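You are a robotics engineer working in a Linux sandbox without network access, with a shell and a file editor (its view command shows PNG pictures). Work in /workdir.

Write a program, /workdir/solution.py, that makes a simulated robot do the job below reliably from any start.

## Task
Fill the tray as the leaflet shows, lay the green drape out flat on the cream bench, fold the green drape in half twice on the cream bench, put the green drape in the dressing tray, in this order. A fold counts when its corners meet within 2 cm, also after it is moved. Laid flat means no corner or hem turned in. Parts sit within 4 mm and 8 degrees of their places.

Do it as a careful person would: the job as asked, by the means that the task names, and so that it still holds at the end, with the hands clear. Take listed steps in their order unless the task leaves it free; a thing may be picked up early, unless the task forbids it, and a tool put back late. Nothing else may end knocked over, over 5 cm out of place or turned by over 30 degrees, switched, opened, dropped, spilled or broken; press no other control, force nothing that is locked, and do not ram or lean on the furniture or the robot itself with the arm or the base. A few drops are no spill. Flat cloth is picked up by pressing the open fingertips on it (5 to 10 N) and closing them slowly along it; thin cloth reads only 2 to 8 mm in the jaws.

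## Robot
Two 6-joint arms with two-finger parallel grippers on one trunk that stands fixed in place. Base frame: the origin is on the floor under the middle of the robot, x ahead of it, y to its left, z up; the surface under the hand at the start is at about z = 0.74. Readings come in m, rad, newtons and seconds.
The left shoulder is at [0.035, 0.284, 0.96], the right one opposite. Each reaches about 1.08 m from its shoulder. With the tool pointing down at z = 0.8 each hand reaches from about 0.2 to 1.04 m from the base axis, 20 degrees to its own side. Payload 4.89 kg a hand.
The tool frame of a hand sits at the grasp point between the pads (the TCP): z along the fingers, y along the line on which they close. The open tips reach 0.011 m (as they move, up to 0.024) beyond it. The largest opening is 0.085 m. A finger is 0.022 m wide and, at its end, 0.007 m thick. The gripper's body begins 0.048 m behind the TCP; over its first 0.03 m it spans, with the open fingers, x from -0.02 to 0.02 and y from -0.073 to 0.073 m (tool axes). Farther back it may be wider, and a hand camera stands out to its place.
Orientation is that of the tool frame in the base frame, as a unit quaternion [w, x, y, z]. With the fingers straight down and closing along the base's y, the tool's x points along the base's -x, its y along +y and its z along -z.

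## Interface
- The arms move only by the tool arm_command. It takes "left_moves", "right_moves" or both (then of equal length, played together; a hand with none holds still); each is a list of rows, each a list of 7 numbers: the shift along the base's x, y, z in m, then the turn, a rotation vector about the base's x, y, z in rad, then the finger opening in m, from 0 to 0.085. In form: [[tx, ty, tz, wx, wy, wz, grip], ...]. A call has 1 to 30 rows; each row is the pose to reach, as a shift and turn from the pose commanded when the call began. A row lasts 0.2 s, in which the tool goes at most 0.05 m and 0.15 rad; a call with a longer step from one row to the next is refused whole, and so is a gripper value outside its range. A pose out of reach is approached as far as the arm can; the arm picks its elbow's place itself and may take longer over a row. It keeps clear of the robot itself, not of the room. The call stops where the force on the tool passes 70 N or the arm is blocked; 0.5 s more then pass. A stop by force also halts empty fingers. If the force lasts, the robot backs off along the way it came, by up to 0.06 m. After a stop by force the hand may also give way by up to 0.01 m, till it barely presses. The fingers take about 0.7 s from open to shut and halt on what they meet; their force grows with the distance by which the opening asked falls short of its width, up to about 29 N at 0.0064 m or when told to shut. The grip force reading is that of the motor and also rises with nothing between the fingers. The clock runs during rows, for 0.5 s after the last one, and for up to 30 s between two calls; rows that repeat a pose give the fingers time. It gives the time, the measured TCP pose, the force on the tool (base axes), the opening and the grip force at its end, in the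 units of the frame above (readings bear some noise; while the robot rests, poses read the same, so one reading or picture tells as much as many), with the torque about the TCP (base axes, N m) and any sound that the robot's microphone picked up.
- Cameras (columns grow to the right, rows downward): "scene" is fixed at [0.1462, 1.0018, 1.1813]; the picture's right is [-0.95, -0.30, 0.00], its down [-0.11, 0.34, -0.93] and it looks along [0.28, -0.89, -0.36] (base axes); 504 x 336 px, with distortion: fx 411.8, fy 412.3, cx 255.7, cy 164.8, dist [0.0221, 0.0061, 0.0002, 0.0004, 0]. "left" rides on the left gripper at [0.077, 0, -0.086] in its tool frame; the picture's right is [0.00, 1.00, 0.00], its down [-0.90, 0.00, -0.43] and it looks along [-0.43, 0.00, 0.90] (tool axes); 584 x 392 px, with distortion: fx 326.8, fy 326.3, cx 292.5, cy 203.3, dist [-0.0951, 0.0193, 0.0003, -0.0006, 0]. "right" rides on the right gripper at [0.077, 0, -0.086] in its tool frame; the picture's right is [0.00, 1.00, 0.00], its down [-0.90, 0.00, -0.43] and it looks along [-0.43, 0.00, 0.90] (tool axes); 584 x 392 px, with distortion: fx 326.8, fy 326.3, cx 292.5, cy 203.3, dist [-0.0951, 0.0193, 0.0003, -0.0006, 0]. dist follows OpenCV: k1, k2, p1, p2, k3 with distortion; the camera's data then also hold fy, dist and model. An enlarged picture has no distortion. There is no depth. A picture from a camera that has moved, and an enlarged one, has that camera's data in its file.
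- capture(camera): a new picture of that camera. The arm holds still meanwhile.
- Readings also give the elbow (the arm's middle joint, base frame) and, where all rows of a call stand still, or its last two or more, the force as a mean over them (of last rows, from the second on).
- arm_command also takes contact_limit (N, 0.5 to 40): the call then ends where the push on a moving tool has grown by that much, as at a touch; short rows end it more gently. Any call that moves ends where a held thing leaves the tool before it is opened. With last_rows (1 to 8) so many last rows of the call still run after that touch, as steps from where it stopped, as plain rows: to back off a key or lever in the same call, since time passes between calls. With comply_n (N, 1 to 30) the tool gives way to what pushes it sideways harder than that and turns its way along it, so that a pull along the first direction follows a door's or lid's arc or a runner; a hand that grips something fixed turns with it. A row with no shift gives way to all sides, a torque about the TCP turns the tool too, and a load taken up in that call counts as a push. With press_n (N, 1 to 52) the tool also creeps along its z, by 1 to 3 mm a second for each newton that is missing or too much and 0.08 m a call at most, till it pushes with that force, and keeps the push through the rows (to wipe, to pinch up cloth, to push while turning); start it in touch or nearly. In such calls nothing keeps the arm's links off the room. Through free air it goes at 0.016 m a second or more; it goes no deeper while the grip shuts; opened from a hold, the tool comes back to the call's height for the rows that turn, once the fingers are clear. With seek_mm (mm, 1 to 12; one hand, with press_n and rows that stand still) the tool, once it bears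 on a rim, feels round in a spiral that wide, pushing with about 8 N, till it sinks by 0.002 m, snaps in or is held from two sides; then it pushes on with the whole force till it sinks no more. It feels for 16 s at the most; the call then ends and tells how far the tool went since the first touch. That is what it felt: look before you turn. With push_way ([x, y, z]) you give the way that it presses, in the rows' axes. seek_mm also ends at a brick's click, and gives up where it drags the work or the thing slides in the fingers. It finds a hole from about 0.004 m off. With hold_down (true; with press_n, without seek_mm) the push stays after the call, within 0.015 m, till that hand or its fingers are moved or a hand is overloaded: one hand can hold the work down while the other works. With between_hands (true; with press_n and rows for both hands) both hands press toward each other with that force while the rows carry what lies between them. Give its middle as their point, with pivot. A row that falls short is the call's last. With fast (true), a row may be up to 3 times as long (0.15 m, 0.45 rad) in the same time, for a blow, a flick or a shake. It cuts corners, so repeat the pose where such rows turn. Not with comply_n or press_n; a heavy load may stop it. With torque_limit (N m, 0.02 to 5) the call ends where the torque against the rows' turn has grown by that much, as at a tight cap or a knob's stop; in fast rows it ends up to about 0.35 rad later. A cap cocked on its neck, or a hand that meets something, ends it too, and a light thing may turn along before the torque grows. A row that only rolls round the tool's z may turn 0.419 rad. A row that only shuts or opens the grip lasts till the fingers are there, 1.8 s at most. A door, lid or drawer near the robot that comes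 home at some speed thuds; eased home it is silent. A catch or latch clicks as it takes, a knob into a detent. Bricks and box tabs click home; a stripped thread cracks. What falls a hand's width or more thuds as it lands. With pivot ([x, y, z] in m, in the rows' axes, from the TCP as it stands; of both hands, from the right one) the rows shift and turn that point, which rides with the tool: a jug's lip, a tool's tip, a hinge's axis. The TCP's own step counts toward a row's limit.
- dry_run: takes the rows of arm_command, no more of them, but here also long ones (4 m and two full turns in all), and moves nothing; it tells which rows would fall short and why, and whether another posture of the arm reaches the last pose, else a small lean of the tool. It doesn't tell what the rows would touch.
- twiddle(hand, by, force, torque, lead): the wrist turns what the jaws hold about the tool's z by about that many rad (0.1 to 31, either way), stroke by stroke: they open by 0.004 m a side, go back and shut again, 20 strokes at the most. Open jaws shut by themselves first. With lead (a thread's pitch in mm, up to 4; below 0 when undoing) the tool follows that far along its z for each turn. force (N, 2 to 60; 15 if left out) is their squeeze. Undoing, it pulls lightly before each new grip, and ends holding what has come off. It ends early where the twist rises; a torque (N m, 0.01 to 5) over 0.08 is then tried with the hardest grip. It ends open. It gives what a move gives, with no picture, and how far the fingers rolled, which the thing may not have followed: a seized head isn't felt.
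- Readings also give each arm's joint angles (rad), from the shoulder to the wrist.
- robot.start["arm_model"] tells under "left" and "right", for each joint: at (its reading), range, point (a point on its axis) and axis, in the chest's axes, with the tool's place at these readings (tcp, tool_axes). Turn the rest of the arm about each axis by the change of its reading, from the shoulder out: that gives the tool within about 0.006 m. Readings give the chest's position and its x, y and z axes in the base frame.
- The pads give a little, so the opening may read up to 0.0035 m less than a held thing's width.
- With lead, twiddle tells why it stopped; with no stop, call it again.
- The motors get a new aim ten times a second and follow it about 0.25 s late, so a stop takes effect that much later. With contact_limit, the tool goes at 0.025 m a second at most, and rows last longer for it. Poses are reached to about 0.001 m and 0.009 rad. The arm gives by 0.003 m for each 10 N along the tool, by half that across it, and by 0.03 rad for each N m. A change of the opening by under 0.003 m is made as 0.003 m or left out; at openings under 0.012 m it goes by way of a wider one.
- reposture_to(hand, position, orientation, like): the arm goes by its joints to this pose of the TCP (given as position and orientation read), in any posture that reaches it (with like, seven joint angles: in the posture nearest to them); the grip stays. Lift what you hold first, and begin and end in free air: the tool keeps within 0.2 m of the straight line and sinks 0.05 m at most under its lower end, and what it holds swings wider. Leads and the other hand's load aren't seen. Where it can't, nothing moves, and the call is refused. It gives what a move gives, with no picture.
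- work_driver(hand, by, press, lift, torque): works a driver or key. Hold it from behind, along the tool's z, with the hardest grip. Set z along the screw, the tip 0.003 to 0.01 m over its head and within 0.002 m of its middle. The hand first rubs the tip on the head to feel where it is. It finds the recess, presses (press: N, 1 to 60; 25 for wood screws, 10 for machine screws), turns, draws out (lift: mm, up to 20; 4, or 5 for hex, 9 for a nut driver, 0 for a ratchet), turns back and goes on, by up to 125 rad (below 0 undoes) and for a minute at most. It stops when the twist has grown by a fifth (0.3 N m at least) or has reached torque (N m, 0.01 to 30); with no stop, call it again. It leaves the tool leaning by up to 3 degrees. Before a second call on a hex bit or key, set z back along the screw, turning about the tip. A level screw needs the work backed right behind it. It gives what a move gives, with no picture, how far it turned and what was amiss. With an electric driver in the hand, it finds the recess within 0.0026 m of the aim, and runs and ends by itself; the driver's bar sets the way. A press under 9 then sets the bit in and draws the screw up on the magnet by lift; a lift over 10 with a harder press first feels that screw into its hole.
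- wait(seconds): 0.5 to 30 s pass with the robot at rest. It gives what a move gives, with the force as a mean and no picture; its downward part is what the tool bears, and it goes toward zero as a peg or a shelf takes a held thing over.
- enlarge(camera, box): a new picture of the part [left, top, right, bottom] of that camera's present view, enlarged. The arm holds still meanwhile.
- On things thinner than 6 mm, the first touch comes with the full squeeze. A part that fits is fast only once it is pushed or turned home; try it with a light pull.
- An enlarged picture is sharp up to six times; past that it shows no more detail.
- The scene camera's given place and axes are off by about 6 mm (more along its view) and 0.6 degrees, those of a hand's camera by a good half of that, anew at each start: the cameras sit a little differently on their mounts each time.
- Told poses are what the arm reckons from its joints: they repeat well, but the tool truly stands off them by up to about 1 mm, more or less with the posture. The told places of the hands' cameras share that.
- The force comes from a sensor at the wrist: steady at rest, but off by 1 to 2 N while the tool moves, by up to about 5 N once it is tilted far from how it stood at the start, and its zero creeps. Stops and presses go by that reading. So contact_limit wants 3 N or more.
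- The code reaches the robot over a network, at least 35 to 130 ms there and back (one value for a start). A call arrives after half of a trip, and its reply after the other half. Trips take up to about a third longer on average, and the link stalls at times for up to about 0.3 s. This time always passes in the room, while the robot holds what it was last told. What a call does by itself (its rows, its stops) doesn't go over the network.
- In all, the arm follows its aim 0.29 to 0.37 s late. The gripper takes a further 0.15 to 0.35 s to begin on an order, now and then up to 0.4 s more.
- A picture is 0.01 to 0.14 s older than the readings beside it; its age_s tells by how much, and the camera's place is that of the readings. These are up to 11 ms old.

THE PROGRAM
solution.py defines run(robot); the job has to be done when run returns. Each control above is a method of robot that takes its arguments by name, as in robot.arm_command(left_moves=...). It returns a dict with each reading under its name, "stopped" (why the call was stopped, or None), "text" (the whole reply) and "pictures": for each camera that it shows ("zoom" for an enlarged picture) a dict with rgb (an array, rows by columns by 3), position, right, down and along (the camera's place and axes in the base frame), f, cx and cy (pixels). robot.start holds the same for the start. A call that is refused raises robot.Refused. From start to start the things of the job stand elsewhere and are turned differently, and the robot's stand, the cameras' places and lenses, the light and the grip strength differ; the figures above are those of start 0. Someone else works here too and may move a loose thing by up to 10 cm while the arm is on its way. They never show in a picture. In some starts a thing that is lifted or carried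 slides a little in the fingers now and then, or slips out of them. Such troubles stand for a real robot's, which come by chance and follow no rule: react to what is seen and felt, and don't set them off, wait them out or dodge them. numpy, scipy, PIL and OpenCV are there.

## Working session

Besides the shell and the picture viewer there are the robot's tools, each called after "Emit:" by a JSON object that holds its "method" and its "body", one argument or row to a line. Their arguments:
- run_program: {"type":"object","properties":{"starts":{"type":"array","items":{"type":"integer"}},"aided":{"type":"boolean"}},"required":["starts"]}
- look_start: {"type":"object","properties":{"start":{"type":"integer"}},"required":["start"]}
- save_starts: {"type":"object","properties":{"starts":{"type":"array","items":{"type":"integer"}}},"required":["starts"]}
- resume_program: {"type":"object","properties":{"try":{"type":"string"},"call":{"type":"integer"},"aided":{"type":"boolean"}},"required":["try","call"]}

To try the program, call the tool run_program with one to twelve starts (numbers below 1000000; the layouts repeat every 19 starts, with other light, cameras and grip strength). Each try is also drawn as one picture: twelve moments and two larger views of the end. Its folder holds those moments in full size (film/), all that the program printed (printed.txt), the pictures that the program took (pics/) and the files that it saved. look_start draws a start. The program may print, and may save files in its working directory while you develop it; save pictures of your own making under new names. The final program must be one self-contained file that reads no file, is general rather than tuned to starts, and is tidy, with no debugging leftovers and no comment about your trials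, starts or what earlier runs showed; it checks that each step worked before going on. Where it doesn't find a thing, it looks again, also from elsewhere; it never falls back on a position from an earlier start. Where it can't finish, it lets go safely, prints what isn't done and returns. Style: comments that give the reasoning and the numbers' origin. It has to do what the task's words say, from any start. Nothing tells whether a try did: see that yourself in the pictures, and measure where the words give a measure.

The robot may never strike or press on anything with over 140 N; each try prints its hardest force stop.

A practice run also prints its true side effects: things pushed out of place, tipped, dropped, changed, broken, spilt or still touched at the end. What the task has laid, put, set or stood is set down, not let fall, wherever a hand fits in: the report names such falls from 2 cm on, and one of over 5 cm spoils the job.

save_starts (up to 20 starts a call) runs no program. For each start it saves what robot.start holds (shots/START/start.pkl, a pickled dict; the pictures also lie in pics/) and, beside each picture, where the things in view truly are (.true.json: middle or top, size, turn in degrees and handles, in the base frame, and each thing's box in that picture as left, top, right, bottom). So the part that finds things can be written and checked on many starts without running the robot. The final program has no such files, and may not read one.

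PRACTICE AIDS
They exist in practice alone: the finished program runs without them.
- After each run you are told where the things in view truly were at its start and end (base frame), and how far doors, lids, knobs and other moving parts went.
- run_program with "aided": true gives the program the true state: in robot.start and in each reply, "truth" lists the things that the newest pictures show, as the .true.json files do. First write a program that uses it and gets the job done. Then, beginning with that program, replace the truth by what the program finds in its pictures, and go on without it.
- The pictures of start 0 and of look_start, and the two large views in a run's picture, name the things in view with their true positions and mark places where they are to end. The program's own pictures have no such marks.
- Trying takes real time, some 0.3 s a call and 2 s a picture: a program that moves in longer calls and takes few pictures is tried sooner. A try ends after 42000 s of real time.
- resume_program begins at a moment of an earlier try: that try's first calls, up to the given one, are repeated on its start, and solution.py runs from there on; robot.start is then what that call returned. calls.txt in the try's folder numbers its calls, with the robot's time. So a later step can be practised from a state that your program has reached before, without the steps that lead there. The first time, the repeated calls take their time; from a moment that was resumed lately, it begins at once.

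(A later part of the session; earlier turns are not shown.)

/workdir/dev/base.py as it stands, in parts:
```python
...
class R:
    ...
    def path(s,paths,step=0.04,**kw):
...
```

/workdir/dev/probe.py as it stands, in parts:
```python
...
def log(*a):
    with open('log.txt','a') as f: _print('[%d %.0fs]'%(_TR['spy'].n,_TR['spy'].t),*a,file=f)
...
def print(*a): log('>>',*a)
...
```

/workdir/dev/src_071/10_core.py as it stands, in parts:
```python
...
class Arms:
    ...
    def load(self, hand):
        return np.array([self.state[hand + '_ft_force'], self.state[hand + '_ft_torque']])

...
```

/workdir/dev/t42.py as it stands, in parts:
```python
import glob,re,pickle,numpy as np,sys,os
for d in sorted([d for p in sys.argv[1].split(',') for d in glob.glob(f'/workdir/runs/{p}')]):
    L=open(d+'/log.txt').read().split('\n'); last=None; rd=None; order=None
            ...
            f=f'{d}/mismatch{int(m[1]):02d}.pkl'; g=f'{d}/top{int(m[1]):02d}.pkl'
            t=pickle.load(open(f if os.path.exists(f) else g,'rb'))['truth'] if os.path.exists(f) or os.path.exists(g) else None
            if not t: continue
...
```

```bash
cd /workdir; python dev/rounds.py '071*' | cut -c1-300
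```

```text
198: >the fingers missed the first galli | 2h 0.25 p2.5 | 3k 0.37 p2.5,3.2 | 4o 0.74 p4.4,2.9 | 5o 0.89 p3.6,2.9 | 6o 0.90 p2.5,2.5
   7 open 0.98 [385,372,392,392] f7 s1.4 d[382,389,389,397] CURL8.3/5.0 p2.5,2.5
   8 halv 0.50 [195,383,192,392] f7 s-0.9 d[5,6] >FORCED p2.5,2.5 >mended
   9 halv 0.50 [195,390,194,392] f6 s2.1 d[4,4] p4.7 p4.7 p4.7,4.4
   10 quar 0.25 [197,191,197,197] f4 s3.9 d[19] GAP19.4/(19.7,[17. p7.6,10.1 >mended
   11 quar 0.25 [199,191,193,198] f4 s4.7 d[16] GAP17.9/(16.4,[15. p2.9 | 12k 0.43 p4.4,2.5 | 13o 0.35 p9.1,2.5 | 14o 0.88 p2.5,2.5
   15 open 0.98 [387,376,390,390] f7 s10.2 d[381,387,389,394] p2.5,2.5
   16 open 0.98 [390,369,391,394] f7 s1.0 d[377,390,391,395] CURL7.6/4.0 p2.5,2.5
   17 halv 0.50 [195,384,192,396] f7 s-2.5 d[3,6] p4.4 p4.0 p4.0,3.6
   18 quar 0.25 [197,190,198,202] f8 s2.8 d[13] GAP10.7/(13.2,[9.0 p5.1,8.7
   19 pack 0.26 [200,190,199,206] f11 s-0.9 d[21] GAP35.7/(21.4,[16. p3.6 | 20k 0.34 p5.5,2.9 >miss | 21k 0.33 p4.7,4.0 | 22o 0.36 p2.9 | 23k 0.39 p4.7,3.2 | 24o 0.28 p2.5 | 25k 0.22 p2.9,7.2 | 26o 0.52 p2.9,2.9 | 27o 0.88 p7.2,6.8 >Not done: the drape does not lie f END t 1594.2 real 10861
199: | 2h 0.24 p2.1 | 3k 0.48 p4.7,10.9 | 4o 0.73 p2.3,6.0
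   5 open 0.99 [390,375,392,392] f7 s1.3 d[386,389,391,396] CURL4.7/1.0 p2.3,2.9
   6 halv 0.49 [185,385,198,392] f8 s-10.8 d[5,8] >FORCED p3.6,2.9 >mended
   7 halv 0.50 [187,395,196,396] f12 s-3.4 d[5,8] p3.6 p3.6 p3.6,3.1
   8 quar 0.26 [201,190,197,202] f8 s2.6 d[19] GAP13.2/(19.3,[18. p6.5,6.0
   9 pack 0.27 [212,194,199,204] f12 s-1.6 d[21] GAP40.5/(21.6,[16. p1.3 >miss | 10h 0.28 p4.7 | 11k 0.27 p2.9,2.3 | 12o 0.31 p3.9 | 13k 0.18 >the drape has moved | 14k 0.18 p4.4,3.1 | 15o 0.23 p3.9,2.9 | 16o 0.43 p2.3,2.3 | 17o 0.91 p3.1,3.9
   18 open 0.98 [384,372,393,392] f8 s6.4 d[378,386,388,393] p3.1,2.9
   19 open 0.99 [390,372,392,394] f8 s0.5 d[383,386,388,392] CURL4.1/1.0 p2.3,2.3
   20 halv 0.50 [195,385,192,393] f8 s-1.9 d[7,9] p3.9 p3.9 p3.9,3.9
   21 quar 0.25 [199,188,196,200] f7 s5.1 d[13] GAP10.3/(13.9,[10. p5.2,7.5
   22 pack 0.26 [201,193,199,201] f7 s-0.0 d[15] GAP19.7/(15.9,[13. p3.6 | 23k 0.32 p4.4,2.3 | 24o 0.33 p2.9 | 25k 0.41 p6.0,2.3 >miss | 26k 0.41 p3.6,2.9 | 27o 0.32 p3.9 >Not done: the drape does not lie f END t 1463.3 real 9954
201: | 2h 0.24 p2.4 | 3k 0.46 p2.0,10.8 >slip | 4k 0.32 p2.4,2.4 | 5o 0.44 p2.8,2.4 | 6o 0.84 p6.8,0.0 >miss | 7o 0.85 p3.2,2.4
   8 open 0.96 [388,372,385,390] f32 s28.3 d[337,359,391,397] p4.4,3.6
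   9 open 0.97 [386,373,390,389] f8 s-1.5 d[386,390,391,391] CURL6.0/1.0 p2.8,2.8
   10 halv 0.49 [192,383,191,389] f7 s-2.2 d[3,6] >FORCED p3.6,2.4 >mended
   11 halv 0.50 [194,387,193,395] f11 s1.2 d[17,18] p2.8 p2.4 >miss
   12 halv 0.47 [195,353,193,396] f17 s0.9 d[17,18] p3.6,3.6 >miss | 13m 0.47 p3.2,8.8 | 14o 0.46 p10.8,2.0 | 15o 0.84 p6.8,2.8
   16 open 0.97 [385,368,391,391] f6 s6.1 d[376,389,392,395] p7.2,2.8 >slip | 17h 0.23 p2.4 | 18k 0.31 p2.0,4.0 | 19o 0.53 p2.8,3.6 | 20o 0.83 p2.4,2.4 | 21o 0.89 p7.6,2.4 >slip | 22h 0.20 p4.4 | 23k 0.46 p3.6,2.8 | 24o 0.61 p6.8,6.4 | 25o 0.90 p2.4,2.4
   26 open 0.96 [387,359,387,393] f8 s-4.9 d[374,390,391,396] p2.4,3.2
   27 open 0.97 [388,373,386,388] f7 s4.3 d[384,387,390,396] p3.6,3.2 >Not done: the drape does not lie f END t 1467.3 real 9580
202: | 2h 0.24 p1.9 | 3k 0.49 p4.5,4.5 | 4o 0.46 p9.6,2.6 | 5o 0.82 p1.3,3.2 >miss | 6o 0.83 p3.2,2.9 | 7o 0.76 p2.6,2.9
   8 open 0.99 [389,374,394,395] f8 s0.5 d[380,387,389,394] CURL3.5/3.0 p2.6,2.6
   9 halv 0.50 [197,387,194,393] f9 s-2.8 d[6,7] p3.5 p3.5 p3.5,5.8
   10 quar 0.26 [198,193,198,199] f6 s5.8 d[15] GAP14.9/(15.8,[11. >FORCED p6.4,11.2 >miss
   11 quar 0.25 [199,190,194,202] f9 s5.6 d[16] GAP16.0/(16.5,[10. >FORCED p3.2,10.2 >miss
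   12 quar 0.25 [200,192,188,198] f10 s1.7 d[16] GAP20.8/(16.1,[13. p9.0,4.5 >mended
   13 quar 0.26 [197,191,196,207] f13 s5.7 d[24] GAP24.5/(24.2,[18. p4.8 >miss | 14h 0.26 p3.8 | 15k 0.27 p2.9,3.5 | 16o 0.35 p2.6 | 17k 0.39 p2.6,2.6 | 18o 0.31 p3.5 | 19k 0.35 p2.9,3.2 | 20o 0.28 p3.2 | 21k 0.39 p3.8,1.9 | 22o 0.26 p2.6 | 23k 0.19 p11.2,3.5 >miss | 24k 0.19 p1.9,2.6 | 25o 0.35 p2.
204: >the fingers missed the second gall | 2h 0.23 p2.1 | 3k 0.46 p3.5,4.6 | 4o 0.55 p3.2,4.9 | 5o 0.84 p3.2,3.2 | 6o 0.84 p0.0,2.8 >miss | 7o 0.84 p2.8,3.2
   8 open 0.94 [396,361,367,397] f10 s3.6 d[334,365,392,395] p2.4,2.4
   9 open 0.98 [388,372,393,394] f9 s-1.3 d[376,389,391,394] CURL0.8/1.0 p2.4,2.4
   10 halv 0.50 [194,385,193,393] f8 s-2.9 d[6,8] >FORCED p6.6,3.2 >mended
   11 halv 0.49 [192,386,193,393] f6 s-3.9 d[4,7] p3.5 p3.5 p3.5,6.3
   12 quar 0.25 [199,191,197,196] f5 s3.5 d[15] GAP18.5/(15.6,[13. p7.7,7.7 >mended
   13 quar 0.25 [196,192,195,196] f3 s1.5 d[6] GAP7.7/(6.5,[4.0,5 p11.5,10.5 >miss
   14 quar 0.25 [190,192,197,196] f4 s-0.1 d[7] GAP8.6/(7.1,[5.0,5 p10.1,6.6
   15 pack 0.26 [201,192,197,211] f12 s1.8 d[22] GAP18.3/(22.7,[9.0 p2.4 | 16k 0.33 p2.1,7.3 | 17o 0.41 p2.4 | 18k 0.28 p2.1,2.1 | 19o 0.77 p2.4,4.6
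   20 open 0.94 [354,371,399,394] f10 s-13.3 d[358,374,388,395] p3.2,3.2
   21 open 0.94 [391,355,390,396] f39 s35.8 d[282,366,390,390] p3.2,3.8
   22 open 0.98 [388,371,390,392] f8 s0.5 d[373,388,389,394] CURL2.3/1.0 p2.4,2.4
   23 halv 0.49 [192,384,192,393] f7 s-3.5 d[6,6] p3.5 p3.5 p3.5,4.9
   24 quar 0.25 [198,189,198,199] f6 s4.8 d[11] GAP10.6/(11.8,[7.0 p8.0,3.8 >miss
   25 quar 0.25 [193,189,198,197] f4 s-0.4 d[14] GAP15.2/(14.8,[12. p3.8,11.2 >miss
   26 quar 0.24 [194,185,192,198] f4 s1.4 d[12] GAP14.5/(12.7,[11. p3.8,4.6
   27 pack 0.26 [199,192,195,203] f6 s4.3 d[15] GAP17.8/(15.8,[15. p2.4 >Not done: the drape does not lie f END t 1615.6 real 10014
205: | 2h 0.24 p2.4 | 3k 0.38 p3.3,2.7 | 4o 0.35 p3.3,2.4 | 5o 0.87 p2.7,2.7
   6 open 0.96 [385,370,389,387] f7 s-1.0 d[383,388,391,394] CURL8.9/1.0 p3.3,3.3
   7 halv 0.48 [189,378,191,387] f9 s-3.4 d[3,4] >FORCED p3.3,2.7 >mended
   8 halv 0.50 [190,388,200,386] f8 s-6.0 d[14,21] p3.3 p2.4 >miss
   9 halv 0.47 [190,346,203,390] f19 s-3.9 d[14,24] p4.8,2.7 | 10o 0.48 p2.4,2.4
   11 open 0.97 [385,373,388,387] f6 s-1.7 d[389,389,390,394] CURL6.7/1.0 p2.7,2.7
   12 halv 0.49 [195,381,188,387] f8 s-0.4 d[2,3] p4.8 p4.8 p4.8,6.0
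   13 quar 0.25 [195,189,196,200] f8 s3.8 d[13] GAP9.9/(13.1,[7.0, p6.3,13.5 >miss
   14 quar 0.25 [193,187,194,199] f6 s2.9 d[13] GAP9.5/(13.1,[7.0, p6.3,12.3 >miss
   15 quar 0.24 [189,185,194,199] f7 s-1.7 d[15] GAP15.7/(15.1,[8.0 p11.7,6.3
   16 pack 0.26 [199,195,198,201] f5 s5.7 d[17] GAP19.2/(17.3,[16. p2.1 | 17k 0.38 p2.4,3.3 | 18o 0.67 p3.3,4.8 | 19o 0.80 p8.7,11.1 | 20o 0.78 p3.6,2.7
   21 open 0.97 [385,373,389,386] f8 s2.1 d[386,388,390,392] CURL11.4/5.0 p2.7,3.3
   22 halv 0.49 [193,380,192,390] f8 s1.3 d[6,9] p4.5 p3.9 p3.9,4.5
   23 quar 0.25 [194,187,196,195] f4 s5.4 d[19] GAP20.3/(19.7,[17. p11.7,9.3 >mended
   24 quar 0.25 [202,188,191,196] f9 s2.0 d[23] GAP23.6/(23.0,[19. p2.4 | 25k 0.40 p3.3,6.0 | 26o 0.33 p3.9,14.7 >miss | 27o 0.34 >the arm was stopped: stopped in ro >Not done: the drape does not lie f END t 1470.6 real 9445
206: | 2h 0.24 p2.4 | 3k 0.39 p2.7,8.0 | 4o 0.47 p2.4,2.4
   5 open 0.94 [394,353,396,362] f21 s-1.5 d[332,375,382,393] p7.2,2.4
   6 open 1.01 [393,379,397,397] f8 s3.5 d[384,391,392,398] p2.7,0.0 >miss
   7 open 1.00 [387,389,396,390] f10 s7.3 d[374,388,392,393] p3.2,2.7
   8 open 0.98 [393,359,396,399] f8 s-6.6 d[360,390,393,396] p1.2,3.2 >miss
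   9 open 0.99 [390,367,394,398] f7 s-2.7 d[375,382,391,393] CURL-0.6/1.0 p4.4,2.7 >miss
   10 open 0.95 [376,374,373,397] f8 s0.7 d[364,365,383,393] p2.4,2.4
   11 open 1.00 [386,382,393,393] f7 s-2.0 d[385,388,392,396] CURL1.2/1.0 p2.7,2.4
   12 halv 0.51 [199,388,194,395] f8 s-2.0 d[3,5] p4.0 p3.6 p3.6,2.4 >miss
   13 halv 0.48 [196,358,194,390] f16 s-1.0 d[17,21] p8.8,2.7 >mended
   14 halv 0.51 [191,391,197,402] f11 s-5.9 d[7,11] p6.0 p4.0 p4.0,3.2
   15 quar 0.26 [200,189,201,203] f10 s0.2 d[29] GAP29.6/(29.3,[19. p7.6,8.0 >mended
   16 quar 0.26 [202,189,196,206] f11 s2.8 d[19] GAP19.8/(19.2,[14. p2.7 | 17k 0.43 p2.0,2.0 | 18o 0.74 p3.6,4.0 | 19o 0.76 p7.2,2.4 | 20o 0.78 p2.4,2.4
   21 open 1.00 [392,375,397,396] f9 s5.2 d[376,391,391,395] p6.8,2.4
   22 open 1.00 [392,375,396,397] f8 s2.1 d[379,390,390,395] CURL0.2/1.0 p2.7,2.7
   23 halv 0.51 [197,387,195,395] f8 s-1.6 d[5,5] p4.0 p4.0 p4.0,4.0
   24 quar 0.26 [199,190,200,202] f6 s4.1 d[11] GAP9.7/(11.0,[8.0, p6.4,7.6
   25 pack 0.26 [204,195,195,199] f5 s0.3 d[15] GAP18.6/(15.5,[14. p2.4 | 26k 0.44 p10.0,0.0 >miss | 27k 0.44 p2.7,2.4 >Not done: the drape does not lie f END t 1576.3 real 10127
208: >slip | 2h 0.29 p1.9 | 3k 0.41 p2.3,4.2 | 4o 0.43 p3.4,3.4 | 5o 0.66 p3.4,3.4 | 6o 0.60 p3.0,2.7
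   7 open 0.98 [388,375,391,390] f7 s6.2 d[385,386,391,395] p3.0,3.4
   8 open 0.97 [386,372,390,391] f8 s-6.0 d[379,388,389,392] p6.1,4.9
   9 open 0.97 [387,365,390,392] f9 s7.6 d[380,387,391,396] p3.0,3.4
   10 open 0.97 [387,370,389,392] f10 s-5.2 d[366,379,392,397] p1.9,4.9 >slip | 11h 0.22 p3.0 | 12k 0.36 p1.5,2.7 >miss | 13k 0.36 p2.7,2.7 | 14o 0.45 p3.0,4.6 | 15o 0.93 p0.0,2.3 >miss | 16o 0.93 p3.4,3.0 | 17o 0.90 p2.3,4.2
   18 open 0.97 [387,372,389,391] f11 s-2.0 d[363,374,390,392] CURL5.8/1.0 p2.7,2.3
   19 halv 0.49 [194,386,191,391] f8 s-0.0 d[3,5] p3.4 p3.4 p3.4,4.6
   20 quar 0.25 [196,192,196,195] f6 s3.2 d[16] GAP8.0/(16.1,[14.0 >FORCED p6.5,8.7 >mended
   21 quar 0.25 [194,192,193,195] f5 s2.4 d[6] GAP6.2/(6.3,[3.0,2 p11.0,6.1
   22 pack 0.25 [198,195,196,198] f5 s3.0 d[15] GAP10.3/(15.0,[15. >The tray is filled and holds the f END t 1248.0 real 8431
210: | 2h 0.28 p2.3 | 3k 0.32 p3.4,1.9 | 4o 0.49 p6.8,2.3 | 5o 0.74 p4.2,3.0 | 6o 0.77 p2.3,3.0
   7 open 0.96 [387,368,385,389] f12 s13.0 d[373,384,388,394] p2.7,2.7
   8 open 0.96 [388,369,386,390] f7 s0.6 d[378,390,391,394] CURL8.0/2.0 p2.3,2.3
   9 halv 0.49 [191,382,190,389] f6 s-1.1 d[2,6] p3.0 p3.0 p3.0,3.4
   10 quar 0.25 [203,187,196,198] f9 s6.4 d[23] GAP22.6/(23.5,[23. p3.4,4.2 >miss
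   11 quar 0.25 [201,185,191,198] f10 s5.8 d[21] GAP22.7/(21.6,[21. p4.2,7.2 >mended
   12 quar 0.24 [201,184,189,199] f9 s6.8 d[18] GAP20.3/(18.5,[17. p2.3 | 13k 0.29 p2.7,2.7 | 14o 0.29 p2.7 | 15k 0.41 p2.3,0.0 >miss | 16k 0.42 p2.3,1.5 >miss | 17k 0.44 p4.2,3.0 | 18o 0.58 p2.7,7.2 | 19o 0.66 p4.2,5.3 | 20o 0.68 p2.7,2.7 | 21o 0.80 p2.7,2.7
   22 open 0.96 [383,368,386,389] f8 s2.3 d[374,377,390,391] p2.7,2.3
   23 open 0.96 [385,369,388,390] f9 s-4.0 d[377,386,386,387] CURL18.9/12.0 p4.2,2.3
   24 open 0.95 [384,364,387,390] f10 s7.3 d[370,384,390,391] p4.2,2.7
   25 open 0.97 [388,369,386,389] f6 s2.8 d[377,387,389,394] p4.9,2.7
   26 open 0.96 [383,368,387,389] f7 s0.8 d[373,383,390,394] CURL13.7/6.0 p4.2,2.7
   27 open 0.97 [386,371,387,389] f9 s-2.5 d[385,385,390,390] CURL22.5/13.0 p3.0,2.3 >Not done: the drape does not lie f END t 1513.9 real 9821
212: >the fingers missed the second gall | 2h 0.24 p2.3 | 3k 0.42 p2.1,2.8 | 4o 0.59 p8.7,2.3 | 5o 0.89 p3.7,4.4 | 6o 0.84 p6.0,4.4
   7 open 0.99 [388,378,396,392] f8 s4.2 d[384,388,389,396] p3.7,2.3
   8 open 1.00 [392,376,393,395] f7 s1.0 d[388,391,391,395] CURL3.3/1.0 p2.8,2.3
   9 halv 0.50 [196,388,192,394] f7 s-2.5 d[4,4] p4.8 p4.4 p4.8,3.7
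   10 quar 0.26 [200,192,198,198] f3 s4.3 d[13] GAP16.9/(13.9,[12. >FORCED p7.6,8.0 >mended
   11 quar 0.25 [198,192,196,197] f3 s2.2 d[7] GAP10.7/(7.0,[5.0, p12.0,12.0 >miss
   12 quar 0.25 [193,193,194,196] f3 s1.5 d[6] GAP9.2/(6.3,[4.0,3 p9.2,12.0 >miss
   13 quar 0.25 [194,188,196,202] f10 s3.1 d[10] GAP10.6/(10.8,[4.0 p4.8,11.5 >miss
   14 quar 0.25 [193,186,195,204] f12 s7.4 d[15] GAP13.0/(15.4,[6.0 p7.1,4.4
   15 pack 0.26 [197,192,196,216] f17 s2.5 d[23] p0.0 >miss SHORT >an arm cannot get there SHORT >an arm cannot get there SHORT >an arm cannot get there SHORT >an arm cannot get there SHORT END t 940.2 real 6047
214: | 2h 0.24 p0.0 >miss | 3h 0.25 p2.1 >slip | 4h 0.27 p2.1 | 5k 0.48 p2.3,2.3 | 6o 0.57 p2.3,2.7
   7 open 0.94 [388,366,392,363] f13 s1.4 d[377,380,383,391] p2.1,2.3
   8 open 0.98 [390,378,387,389] f6 s-1.8 d[387,392,393,397] CURL6.4/1.0 p2.3,2.7
   9 halv 0.49 [195,385,190,389] f6 s-0.3 d[5,5] p4.0 p3.6 p3.6,6.7
   10 quar 0.25 [198,190,198,201] f11 s4.8 d[15] GAP11.5/(15.1,[7.0 p7.1,5.3 >miss
   11 quar 0.25 [197,191,193,194] f4 s2.1 d[10] GAP11.6/(10.5,[9.0 p4.8,6.7
   12 pack 0.26 [198,194,199,204] f8 s0.7 d[16] GAP20.7/(16.9,[13. p2.3 | 13k 0.26 p3.2,2.3 | 14o 0.28 p4.4 | 15k 0.29 p0.0,2.7 >miss | 16k 0.29 p6.3,6.7 | 17o 0.27 p2.1 | 18k 0.52 p3.2,2.1 | 19o 0.46 p3.2,2.3 | 20o 0.79 p3.2,4.4
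   21 open 0.97 [388,373,388,386] f8 s-3.8 d[382,389,390,395] CURL5.5/1.0 p2.7,2.3
   22 halv 0.49 [195,380,192,391] f8 s-1.7 d[4,7] p3.6 p3.2 p3.2,3.6
   23 quar 0.25 [195,191,197,199] f7 s4.8 d[10] GAP2.3/(10.6,[8.0, p6.3,7.1
   24 pack 0.26 [200,193,198,201] f5 s2.4 d[16] GAP18.0/(16.0,[14. p2.3 | 25k 0.29 p1.7,2.7 >the arm was stopped: stopped in ro | 26o 0.32 p2.3 >Not done: the drape does not lie f END t 1472.7 real 9500
216: | 2h 0.25 p1.6 >miss | 3h 0.26 p9.4 >miss | 4h 0.25 p7.0 | 5k 0.32 p2.0,4.3 | 6o 0.72 p2.0,2.3
   7 open 0.94 [390,366,381,371] f11 s-5.4 d[355,379,385,391] p2.3,2.7
   8 open 0.99 [388,378,394,390] f8 s6.3 d[373,385,389,397] p2.3,4.7
   9 open 0.98 [385,372,394,393] f11 s4.3 d[372,387,389,396] p2.3,2.3
   10 open 0.98 [391,374,391,393] f9 s0.8 d[379,383,387,389] CURL14.4/11.0 p2.3,2.3
   11 open 0.97 [388,372,390,391] f10 s8.6 d[374,386,387,388] p2.3,3.1
   12 open 0.98 [388,375,394,392] f9 s7.0 d[370,387,390,394] p0.0,2.3 >miss
   13 open 0.99 [387,377,391,395] f9 s6.4 d[373,380,390,393] p3.1,3.5
   14 open 0.98 [385,371,396,394] f10 s3.4 d[371,389,390,395] p2.3,3.5
   15 open 0.98 [389,369,393,395] f9 s0.5 d[374,386,390,391] CURL15.0/11.0 p2.3,2.3
   16 open 0.98 [387,374,393,392] f11 s7.4 d[377,388,390,391] p3.1,3.1
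   17 open 0.99 [390,374,393,394] f7 s4.6 d[376,389,389,395] p2.7,2.3
   18 open 0.98 [387,371,395,395] f10 s3.3 d[370,388,391,395] p3.5,2.7
   19 open 0.98 [389,373,392,394] f9 s-0.7 d[376,386,390,392] CURL14.9/11.0 p3.5,2.3
   20 open 0.98 [388,374,393,392] f11 s8.2 d[376,388,390,392] p3.9,2.7
   21 open 0.99 [390,373,392,394] f8 s5.5 d[374,388,389,395] p2.3,3.5
   22 open 0.98 [388,371,393,394] f10 s4.4 d[371,385,390,395] p3.1,3.1
   23 open 0.98 [385,377,393,390] f9 s-0.2 d[375,385,386,390] CURL15.1/11.0 p0.0,2.7 >miss
   24 open 0.97 [377,382,392,390] f12 s-4.1 d[360,386,388,389] p2.3,3.1 | 25o 0.92 p3.1,3.1
   26 open 0.99 [388,375,393,393] f8 s5.8 d[375,389,390,396] p3.1,2.3
   27 open 0.98 [386,373,394,393] f8 s3.0 d[374,387,388,394] p3.1,2.7 >Not done: the drape does not lie f END t 1453.0 real 8979
```

```bash
cd /workdir && sed -i "s/t=pickle.load(open(f if os.path.exists(f) else g,'rb'))\['truth'\]/t=ld(f if os.path.exists(f) else g)['truth']/; s/^for d in sorted/import gzip\nld=lambda f:pickle.load((gzip.open if open(f,'rb').read(2)==b'\\\\x1f\\\\x8b' else open)(f,'rb'))\nfor d in sorted/" dev/t42.py && python dev/t42.py '071*' -a | cut -c1-125; for s in 205 214; do grep -E -B3 "stopped: " runs/071_start$s/log.txt | grep -v "press \[" | cut -c1-260; done;  grep -E -A8 "VIEW 15 " runs/071_start212/log.txt | cut -c1-260; tail -12 runs/071_start212/log.txt | cut -c1-200
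```

```text
198 10 q                                              4.7,4.4 -> x[-17,-16,-12] y[8,7,9] z[6,2,0] D20
198 11 q x[-17,-16,-12] y[8,7,9] z[6,2,0] D20         7.6,10.1 -> x[-14,-15,-12] y[6,6,5] z[6,2,1] D16
198 18 q                                              4.0,3.6 -> x[-3,-9,-8] y[-6,-4,4] z[7,0,0] D13
198 19 p x[-3,-9,-8] y[-6,-4,4] z[7,0,0] D13          5.1,8.7 -> x[11,-4,-5] y[-10,0,1] z[9,2,0] D21
199 8 q                                              3.6,3.1 -> x[-11,-17,-18] y[-7,2,7] z[5,1,0] D19
199 9 p x[-11,-17,-18] y[-7,2,7] z[5,1,0] D19        6.5,6.0 -> x[2,-14,-12] y[-6,8,5] z[5,1,0] D22
199 21 q                                              3.9,3.9 -> x[-3,-10,-8] y[-4,0,8] z[5,1,0] D14
199 22 p x[-3,-10,-8] y[-4,0,8] z[5,1,0] D14          5.2,7.5 -> x[5,-8,-6] y[-1,6,6] z[8,2,0] D16
202 10 q                                              3.5,5.8 -> x[-10,-11,-7] y[8,11,9] z[8,3,2] D16
202 11 q x[-10,-11,-7] y[8,11,9] z[8,3,2] D16         6.4,11.2 -> x[-8,-10,-7] y[12,12,9] z[8,3,2] D16
202 12 q x[-8,-10,-7] y[12,12,9] z[8,3,2] D16         3.2,10.2 -> x[3,-10,-7] y[4,12,9] z[8,3,2] D16
202 13 q x[3,-10,-7] y[4,12,9] z[8,3,2] D16           9.0,4.5 -> x[18,0,1] y[-14,-2,-3] z[8,3,1] D24
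204 12 q                                              3.5,6.3 -> x[-10,-13,-12] y[4,5,10] z[3,1,0] D16
204 13 q x[-10,-13,-12] y[4,5,10] z[3,1,0] D16        7.7,7.7 -> x[-1,-4,-2] y[5,2,3] z[4,2,1] D6
204 14 q x[-1,-4,-2] y[5,2,3] z[4,2,1] D6             11.5,10.5 -> x[1,-4,-3] y[5,2,3] z[5,2,1] D7
204 15 p x[1,-4,-3] y[5,2,3] z[5,2,1] D7              10.1,6.6 -> x[-7,-9,-4] y[21,15,3] z[5,3,1] D23
204 24 q                                              3.5,4.9 -> x[1,-6,-6] y[-6,-1,3] z[3,3,0] D12
204 25 q x[1,-6,-6] y[-6,-1,3] z[3,3,0] D12           8.0,3.8 -> x[5,-7,-6] y[-6,-1,3] z[4,4,0] D15
204 26 q x[5,-7,-6] y[-6,-1,3] z[4,4,0] D15           3.8,11.2 -> x[4,-7,-5] y[-5,-1,3] z[4,4,0] D13
204 27 p x[4,-7,-5] y[-5,-1,3] z[4,4,0] D13           3.8,4.6 -> x[13,-2,-2] y[-7,-3,-2] z[3,3,2] D16
205 13 q                                              4.8,6.0 -> x[-2,-7,-7] y[-8,-4,3] z[5,2,0] D13
205 14 q x[-2,-7,-7] y[-8,-4,3] z[5,2,0] D13          6.3,13.5 -> x[-2,-7,-7] y[-7,-3,4] z[5,2,0] D13
205 15 q x[-2,-7,-7] y[-7,-3,4] z[5,2,0] D13          6.3,12.3 -> x[-1,-8,-8] y[-8,-3,4] z[6,2,0] D15
205 16 p x[-1,-8,-8] y[-8,-3,4] z[6,2,0] D15          11.7,6.3 -> x[14,-2,-2] y[0,6,1] z[7,4,1] D17
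205 23 q                                              3.9,4.5 -> x[-15,-17,-16] y[8,10,11] z[5,0,-1] D20
205 24 q x[-15,-17,-16] y[8,10,11] z[5,0,-1] D20      11.7,9.3 -> x[-8,-19,-19] y[6,13,11] z[5,0,-2] D23
206 15 q                                              4.0,3.2 -> x[7,-9,-12] y[-8,1,14] z[4,1,0] D29
206 16 q x[7,-9,-12] y[-8,1,14] z[4,1,0] D29          7.6,8.0 -> x[-11,-14,-13] y[14,13,11] z[4,2,0] D19
206 24 q                                              4.0,4.0 -> x[-3,-8,-7] y[-4,-1,5] z[5,2,0] D11
206 25 p x[-3,-8,-7] y[-4,-1,5] z[5,2,0] D11          6.4,7.6 -> x[6,-8,-5] y[0,6,1] z[7,4,1] D16
208 20 q                                              3.4,4.6 -> x[-14,-13,-14] y[2,1,8] z[5,1,0] D16
208 21 q x[-14,-13,-14] y[2,1,8] z[5,1,0] D16         6.5,8.7 -> x[-2,-3,-3] y[0,-1,-2] z[6,5,1] D6
208 22 p x[-2,-3,-3] y[0,-1,-2] z[6,5,1] D6           11.0,6.1 -> x[10,-5,-4] y[1,2,2] z[6,6,1] D15
210 10 q                                              3.0,3.4 -> x[-6,-23,-15] y[-4,5,8] z[7,0,0] D24
210 11 q x[-6,-23,-15] y[-4,5,8] z[7,0,0] D24         3.4,4.2 -> x[-5,-21,-15] y[-4,5,9] z[8,0,0] D22
210 12 q x[-5,-21,-15] y[-4,5,9] z[8,0,0] D22         4.2,7.2 -> x[3,-14,-13] y[5,9,7] z[8,2,0] D18
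212 10 q                                              4.8,3.7 -> x[-9,-12,-12] y[-2,4,7] z[5,1,0] D14
212 11 q x[-9,-12,-12] y[-2,4,7] z[5,1,0] D14         7.6,8.0 -> x[-2,-5,-2] y[3,4,1] z[6,2,1] D7
212 12 q x[-2,-5,-2] y[3,4,1] z[6,2,1] D7             12.0,12.0 -> x[0,-4,-2] y[2,3,0] z[6,2,1] D6
212 13 q x[0,-4,-2] y[2,3,0] z[6,2,1] D6              9.2,12.0 -> x[0,-4,-2] y[9,9,1] z[6,3,2] D11
212 14 q x[0,-4,-2] y[9,9,1] z[6,3,2] D11             4.8,11.5 -> x[2,-4,-2] y[14,11,1] z[6,4,3] D15
212 15 p x[2,-4,-2] y[14,11,1] z[6,4,3] D15           7.1,4.4 -> x[9,-8,-3] y[21,20,3] z[6,3,5] D24
214 10 q                                              3.6,6.7 -> x[0,-7,-7] y[-8,-3,4] z[6,1,0] D15
214 11 q x[0,-7,-7] y[-8,-3,4] z[6,1,0] D15           7.1,5.3 -> x[-1,-9,-8] y[0,2,5] z[6,1,0] D10
214 12 p x[-1,-9,-8] y[0,2,5] z[6,1,0] D10            4.8,6.7 -> x[10,-3,-3] y[-8,-1,2] z[5,2,1] D17
214 23 q                                              3.2,3.6 -> x[-3,-7,-8] y[-1,-2,7] z[3,0,0] D11
214 24 p x[-3,-7,-8] y[-1,-2,7] z[3,0,0] D11          6.3,7.1 -> x[8,-6,-5] y[1,7,7] z[6,1,0] D16
[756 1444s] dry left hand would fall short: row 4, 5 (row 4: the arm would meet the other arm; short by 0.013 m and 0.07 rad; another posture of t
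[756 1444s]   not possible {'right': [0.7, 0.27, 0.76, 38.32, 8.63, 6.82], 'left': [0.89, 0.13, 0.76, -150.57, -0.0, -0.0]}
[758 1449s] STOP stopped in row 14 (left hand): the arm was blocked (arm near the other arm); the commanded pose is now the mea 0.0465 0.0465
[758 1449s] >> Trying again: the arm was stopped: stopped in row 14 (left hand): the arm was blocked (arm near the other arm); the commanded pose is now the measured one
[712 1386s] pinch kite {'left': (1.7, -20, [-11.0, 4.0]), 'right': (2.7, -20, [12.0, -3.0])}
[721 1408s] STOP stopped in row 5 (left hand): the force on the tool passed its limit at 102 N (the readings are from after the 0.0508 0.0536
[721 1408s] >> Trying again: the arm was stopped: stopped in row 5 (left hand): the force on the tool passed its limit at 102 N (the readings are from after the stop); the commanded pose is now the measured one
[469 896s] VIEW 15 packed area 0.26 sides [197, 192, 196, 216] flaw 17 shear 2.5 ('open', 0.26, 'dist', [6, 17, 17, 21, 21, 23])
[489 925s] pinch heap {'left': (0.0, 47, [3.0, -3.0])}
[489 925s]    press [[('l', 6.0, 30.5, 42.1)], [('l', 5.4, 30.5, 42.1)], [('l', 5.5, 30.9, 42.1)], [('l', 6.3, 31.0, 42.3)], [('l', 5.8, 31.5, 42.3)], [('l', 6.7, 31.9, 42.3)], [('l', 5.9, 32.0, 0.0)]]
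[492 930s] >> Trying again: the fingers did not take the cloth as they should
[494 931s] SHORT ['right hand out of reach, approached as far as the arm can: row 1 (row 1: the arm would meet the other arm; short by 0.008 m and 0.0 rad)']
[495 932s] >> Trying again: an arm cannot get there
[496 933s] SHORT ['right hand out of reach, approached as far as the arm can: row 1 (row 1: the arm would meet the other arm; short by 0.033 m and 0.0 rad)']
[497 934s] >> Trying again: an arm cannot get there
[498 935s] SHORT ['right hand out of reach, approached as far as the arm can: row 2 (row 2: the arm would meet the other arm; short by 0.039 m and 0.0 rad)']
    self.state = self.robot.arm_command(**self._relative(hands, back), fast=True)
                 ~~~~~~~~~~~~~~~~~~~~~~^^^^^^^^^^^^^^^^^^^^^^^^^^^^^^^^^^^^^^^^^^
  File "solution.py", line 1695, in g
    o=f(**a); s.n+=1; s.t=o.get('time',s.t)
    return self._answer()
           ~~~~~~~~~~~~^^
Refused: row 1 steps farther than a row can; nothing moved

[502 940s] END t 940.2 real 6047
```

```bash
cd /workdir && cat > dev/t43.py <<'E'
import glob,re,pickle,numpy as np,sys,os,gzip
ld=lambda f:pickle.load((gzip.open if open(f,'rb').read(2)==b'\x1f\x8b' else open)(f,'rb'))
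for d in sorted([d for p in sys.argv[1].split(',') for d in glob.glob(f'/workdir/runs/{p}')]):
    L=open(d+'/log.txt').read().split('\n'); order=None; hung=None; last=None; miss=0
    for l in L:
        m=re.search(r'TRACK (\w+) hung (\[\[.*?\]\]) \[(.*?)\] (\[\[.*\]\])',l)
        if m:
            oc=np.array(eval(m[2]))*1000; H=np.array(eval(m[4]))*1000
            if m[1]=='fold_across':
                pass
            if m[1]=='pack' and order: hung='drop%s dx%s'%((H[1,2]-oc[order,2]).round().astype(int).tolist(),(oc[order,0]-H[1,0]).round().astype(int).tolist())
            if m[1]=='fold_along' and order: f2=(H[1,2]-oc[order,2]).round().astype(int).tolist()
        m=re.search(r'VIEW (\d+) (\w+)',l)
        if m:
            f=f'{d}/mismatch{int(m[1]):02d}.pkl'; g=f'{d}/top{int(m[1]):02d}.pkl'
            t=ld(f if os.path.exists(f) else g)['truth'] if os.path.exists(f) or os.path.exists(g) else None
            if m[2]=='open': order=None
            if not t: continue
            oc=np.array(t['own_corners'])*1000
            if m[2]=='open':
                c=oc[:,:2]-oc[:,:2].mean(0); order=[int(np.argmax(c@w)) for w in ((-1,1),(1,1),(1,-1),(-1,-1))]
            if m[2]=='quartered' and not order: order=list(np.argsort(-oc[:,2]))
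            if m[2] in('quartered','packed') and order:
                r=(oc[order]-oc[order[3]])[:3,0].round().astype(int).tolist()
                if m[2]=='packed': print(d[14:17],d[-3:],m[1],str(last).ljust(16),rd.ljust(9),str(hung).ljust(52),r,'z',(oc[order,2]-744).round().astype(int).tolist())
                last=r
        elif re.search(r'\] pinch',l): rd=','.join(re.findall(r"': \(([\d.-]+)",l))
E
python dev/t43.py '066*,068*,070*,071*'
```

```text
066 148 9 [3, -4, -4]      8.6,4.0   drop[156, 182, 184, 176] dx[-33, 0, 13, 15]          [6, -10, -9] z [19, 3, 2, 1]
066 150 12 [2, -3, -3]      4.7,6.6   drop[165, 183, 185, 185] dx[-3, -4, 1, 11]           [9, -5, -3] z [9, 4, 3, 1]
066 151 9 [-15, -15, -16]  8.5,4.0   drop[164, 184, 185, 168] dx[-11, -10, 2, 5]          [-3, -18, -17] z [5, 5, 1, 1]
066 152 11 [3, -5, -6]      8.1,7.3   drop[166, 182, 186, 184] dx[-5, 0, 5, 8]             [9, -1, -3] z [7, 3, 2, 1]
066 154 12 [-1, -5, -3]     8.3,12.8  drop[162, 216, 206, 180] dx[-9, 2, 14, 15]           [6, -32, -32] z [4, 1, 1, 1]
066 154 22 [-3, -9, -10]    7.1,7.7   drop[164, 182, 183, 178] dx[1, 4, 11, 16]            [9, -6, -6] z [11, 4, 2, 2]
066 156 11 [-4, -9, -8]     7.9,6.9   drop[167, 177, 182, 181] dx[2, 7, 8, 11]             [1, -5, -5] z [6, 3, 2, 1]
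066 158 10 [-11, -13, -11]  11.2,6.4  drop[175, 184, 186, 180] dx[-11, 0, 3, 11]           [-3, -8, -9] z [6, 4, 1, 1]
066 159 18 [-85, -97, -98]  12.0,7.2  drop[163, 183, 181, 175] dx[-16, -4, 15, 12]         [6, -11, -8] z [20, 4, 3, 1]
068 163 12 [-4, -6, -7]     7.5,8.5   drop[176, 182, 184, 180] dx[-2, 2, 11, 12]           [-4, -7, -7] z [5, 3, 1, 1]
068 170 25 [-2, -9, -8]     7.3,5.3   drop[180, 182, 186, 182] dx[-9, 10, 9, 11]           [-7, -10, -7] z [6, 3, 7, 1]
068 177 10 [-11, -10, -8]   7.3,5.9   drop[174, 181, 182, 177] dx[-4, 5, 6, 25]            [0, -4, -3] z [10, 4, 2, 1]
068 178 12 [-125, -127, -126] 10.8,5.1  drop[160, 186, 188, 177] dx[2, -1, 4, 8]             [8, -13, -12] z [1, 3, 2, 1]
068 178 28 [-5, -6, -6]     4.0,7.2   drop[169, 184, 184, 183] dx[6, 10, 20, 22]           [2, -5, -4] z [6, 3, 2, 1]
070 181 16 [-14, -15, -16]  3.9,4.5   drop[165, 167, 182, 180] dx[-1, 6, 8, 10]            [3, 4, -6] z [7, 5, 2, 1]
070 182 29 [-3, -10, -9]    4.8,10.0  drop[177, 185, 186, 180] dx[0, 4, 2, 13]             [-3, -9, -7] z [3, 1, 2, 1]
070 184 24 [-11, -10, -2]   8.7,6.5   drop[166, 172, 172, 174] dx[-5, -3, 6, 9]            [-1, -2, -1] z [5, 4, 2, 1]
070 185 15 [-4, -10, -7]    7.2,7.6   drop[166, 185, 185, 181] dx[4, 8, 10, 12]            [3, -8, -6] z [9, 3, 1, 1]
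070 185 23 [-4, -8, -5]     7.2,7.6   drop[177, 185, 181, 182] dx[-5, -3, -1, 26]          [-1, -4, 9] z [16, 13, 10, 1]
070 188 13 [2, 1, 9]        8.4,6.8   drop[180, 183, 182, 186] dx[2, 6, 8, 8]              [-1, -1, 5] z [5, 3, 1, 1]
070 190 18 [-10, -11, -11]  11.2,4.7  drop[167, 175, 178, 178] dx[-1, 1, 12, 20]           [2, -1, -3] z [6, 4, 3, 1]
070 192 11 [2, 0, 14]       8.8,8.5   drop[177, 186, 182, 187] dx[-11, -4, 6, 1]           [3, 0, 7] z [5, 3, 1, 1]
070 196 26 [-6, -11, -8]    9.2,6.8   drop[169, 175, 178, 179] dx[-6, 5, 6, 12]            [1, -4, -2] z [7, 3, 2, 1]
070 197 16 [4, 0, 6]        4.1,6.4   drop[164, 185, 186, 183] dx[-10, 2, 8, -4]           [13, 0, 3] z [9, 2, 1, 2]
070 197 28 [-2, -7, -5]     8.4,7.1   drop[162, 182, 184, 183] dx[-10, -5, -3, 7]          [10, -6, -7] z [12, 9, 7, 4]
071 198 19 [-3, -9, -8]     5.1,8.7   drop[164, 184, 185, 184] dx[-14, -8, 10, 12]         [11, -4, -5] z [10, 3, 1, 1]
071 199 9 [-11, -17, -18]  6.5,6.0   drop[165, 185, 186, 175] dx[-8, -6, 8, 7]            [2, -14, -12] z [6, 2, 1, 1]
071 199 22 [-3, -10, -8]    5.2,7.5   drop[166, 184, 183, 178] dx[-11, -7, 5, 14]          [5, -8, -6] z [9, 3, 1, 1]
071 204 15 [1, -4, -3]      10.1,6.6  drop[163, 168, 167, 166] dx[-10, -6, -4, 12]         [-7, -9, -4] z [6, 4, 2, 1]
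071 204 27 [4, -7, -5]      3.8,4.6   drop[145, 163, 165, 166] dx[6, 10, 18, 25]           [13, -2, -2] z [4, 4, 3, 1]
071 205 16 [-1, -8, -8]     11.7,6.3  drop[146, 164, 167, 170] dx[-6, 0, 11, 12]           [14, -2, -2] z [8, 5, 2, 1]
071 206 25 [-3, -8, -7]     6.4,7.6   drop[170, 188, 186, 182] dx[-1, 0, 10, 19]           [6, -8, -5] z [8, 5, 2, 1]
071 208 22 [-2, -3, -3]     11.0,6.1  drop[163, 179, 182, 181] dx[-16, -19, 7, 9]          [10, -5, -4] z [7, 7, 2, 1]
071 212 15 [2, -4, -2]      7.1,4.4   drop[149, 166, 167, 164] dx[-10, -9, -5, 4]          [9, -8, -3] z [8, 5, 7, 2]
071 214 12 [-1, -9, -8]     4.8,6.7   drop[164, 184, 185, 185] dx[0, 3, 8, 9]              [10, -3, -3] z [6, 3, 2, 1]
071 214 24 [-3, -7, -8]     6.3,7.1   drop[166, 184, 186, 182] dx[-7, -1, 4, 4]            [8, -6, -5] z [7, 2, 1, 1]
```

```bash
cd /workdir; ls; ls src dev; wc -l src/*.py; cat dev/build.sh
```

```text
dev
out
pics
runs
shots
solution.py
src
start0
dev:
base.py
batchA.py
batchB.py
batchC.py
batchD.py
batchE.py
build.sh
c2.py
cam.py
close.py
crop.py
e1.py
e10.py
e11.py
e12.py
e13.py
e14.py
e15.py
e16.py
e17.py
e18.py
e2.py
e3.py
e4.py
e5.py
e6.py
e7.py
e8.py
e9.py
gap.py
last.py
leaf.py
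lib.py
mont.py
probe.py
rounds.py
show.py
show2.py
skip.py
sol_030.py
sol_031.py
sol_032.py
src_032
src_063
src_066
src_068
src_070
src_071
t1.py
t10.py
t11.py
t12.py
t13.py
t14.py
t15.py
t16.py
t17.py
t18.py
t19.py
t2.py
t20.py
t21.py
t22.py
t23.py
t24.py
t25.py
t26.py
t27.py
t28.py
t29.py
t3.py
t30.py
t31.py
t32.py
t33.py
t34.py
t35.py
t36.py
t37.py
t38.py
t39.py
t4.py
t40.py
t41.py
t42.py
t43.py
t5.py
t6.py
t7.py
t8.py
t9.py
tk.py
tops.py
tops.sh
track.py
x_50.py
x_50_mid.py
x_50_s.py
x_drop.py
x_dry.py
x_fold2.py
x_gate.py
x_near.py
x_pack.py
x_scoop.py
x_slip.py
x_steps.py
x_tent.py
x_top.py
xb.sh
xs.sh

src:
10_core.py
20_parts.py
30_fill.py
40_outline.py
50_drape.py
90_run.py
  421 src/10_core.py
  159 src/20_parts.py
  282 src/30_fill.py
  187 src/40_outline.py
  590 src/50_drape.py
   33 src/90_run.py
 1672 total
#!/bin/bash
# build.sh [extra dev files]: solution.py = src/*.py + extras
cd /workdir; cat src/*.py "$@" > solution.py; python3 -c "import ast;ast.parse(open('solution.py').read())"
```

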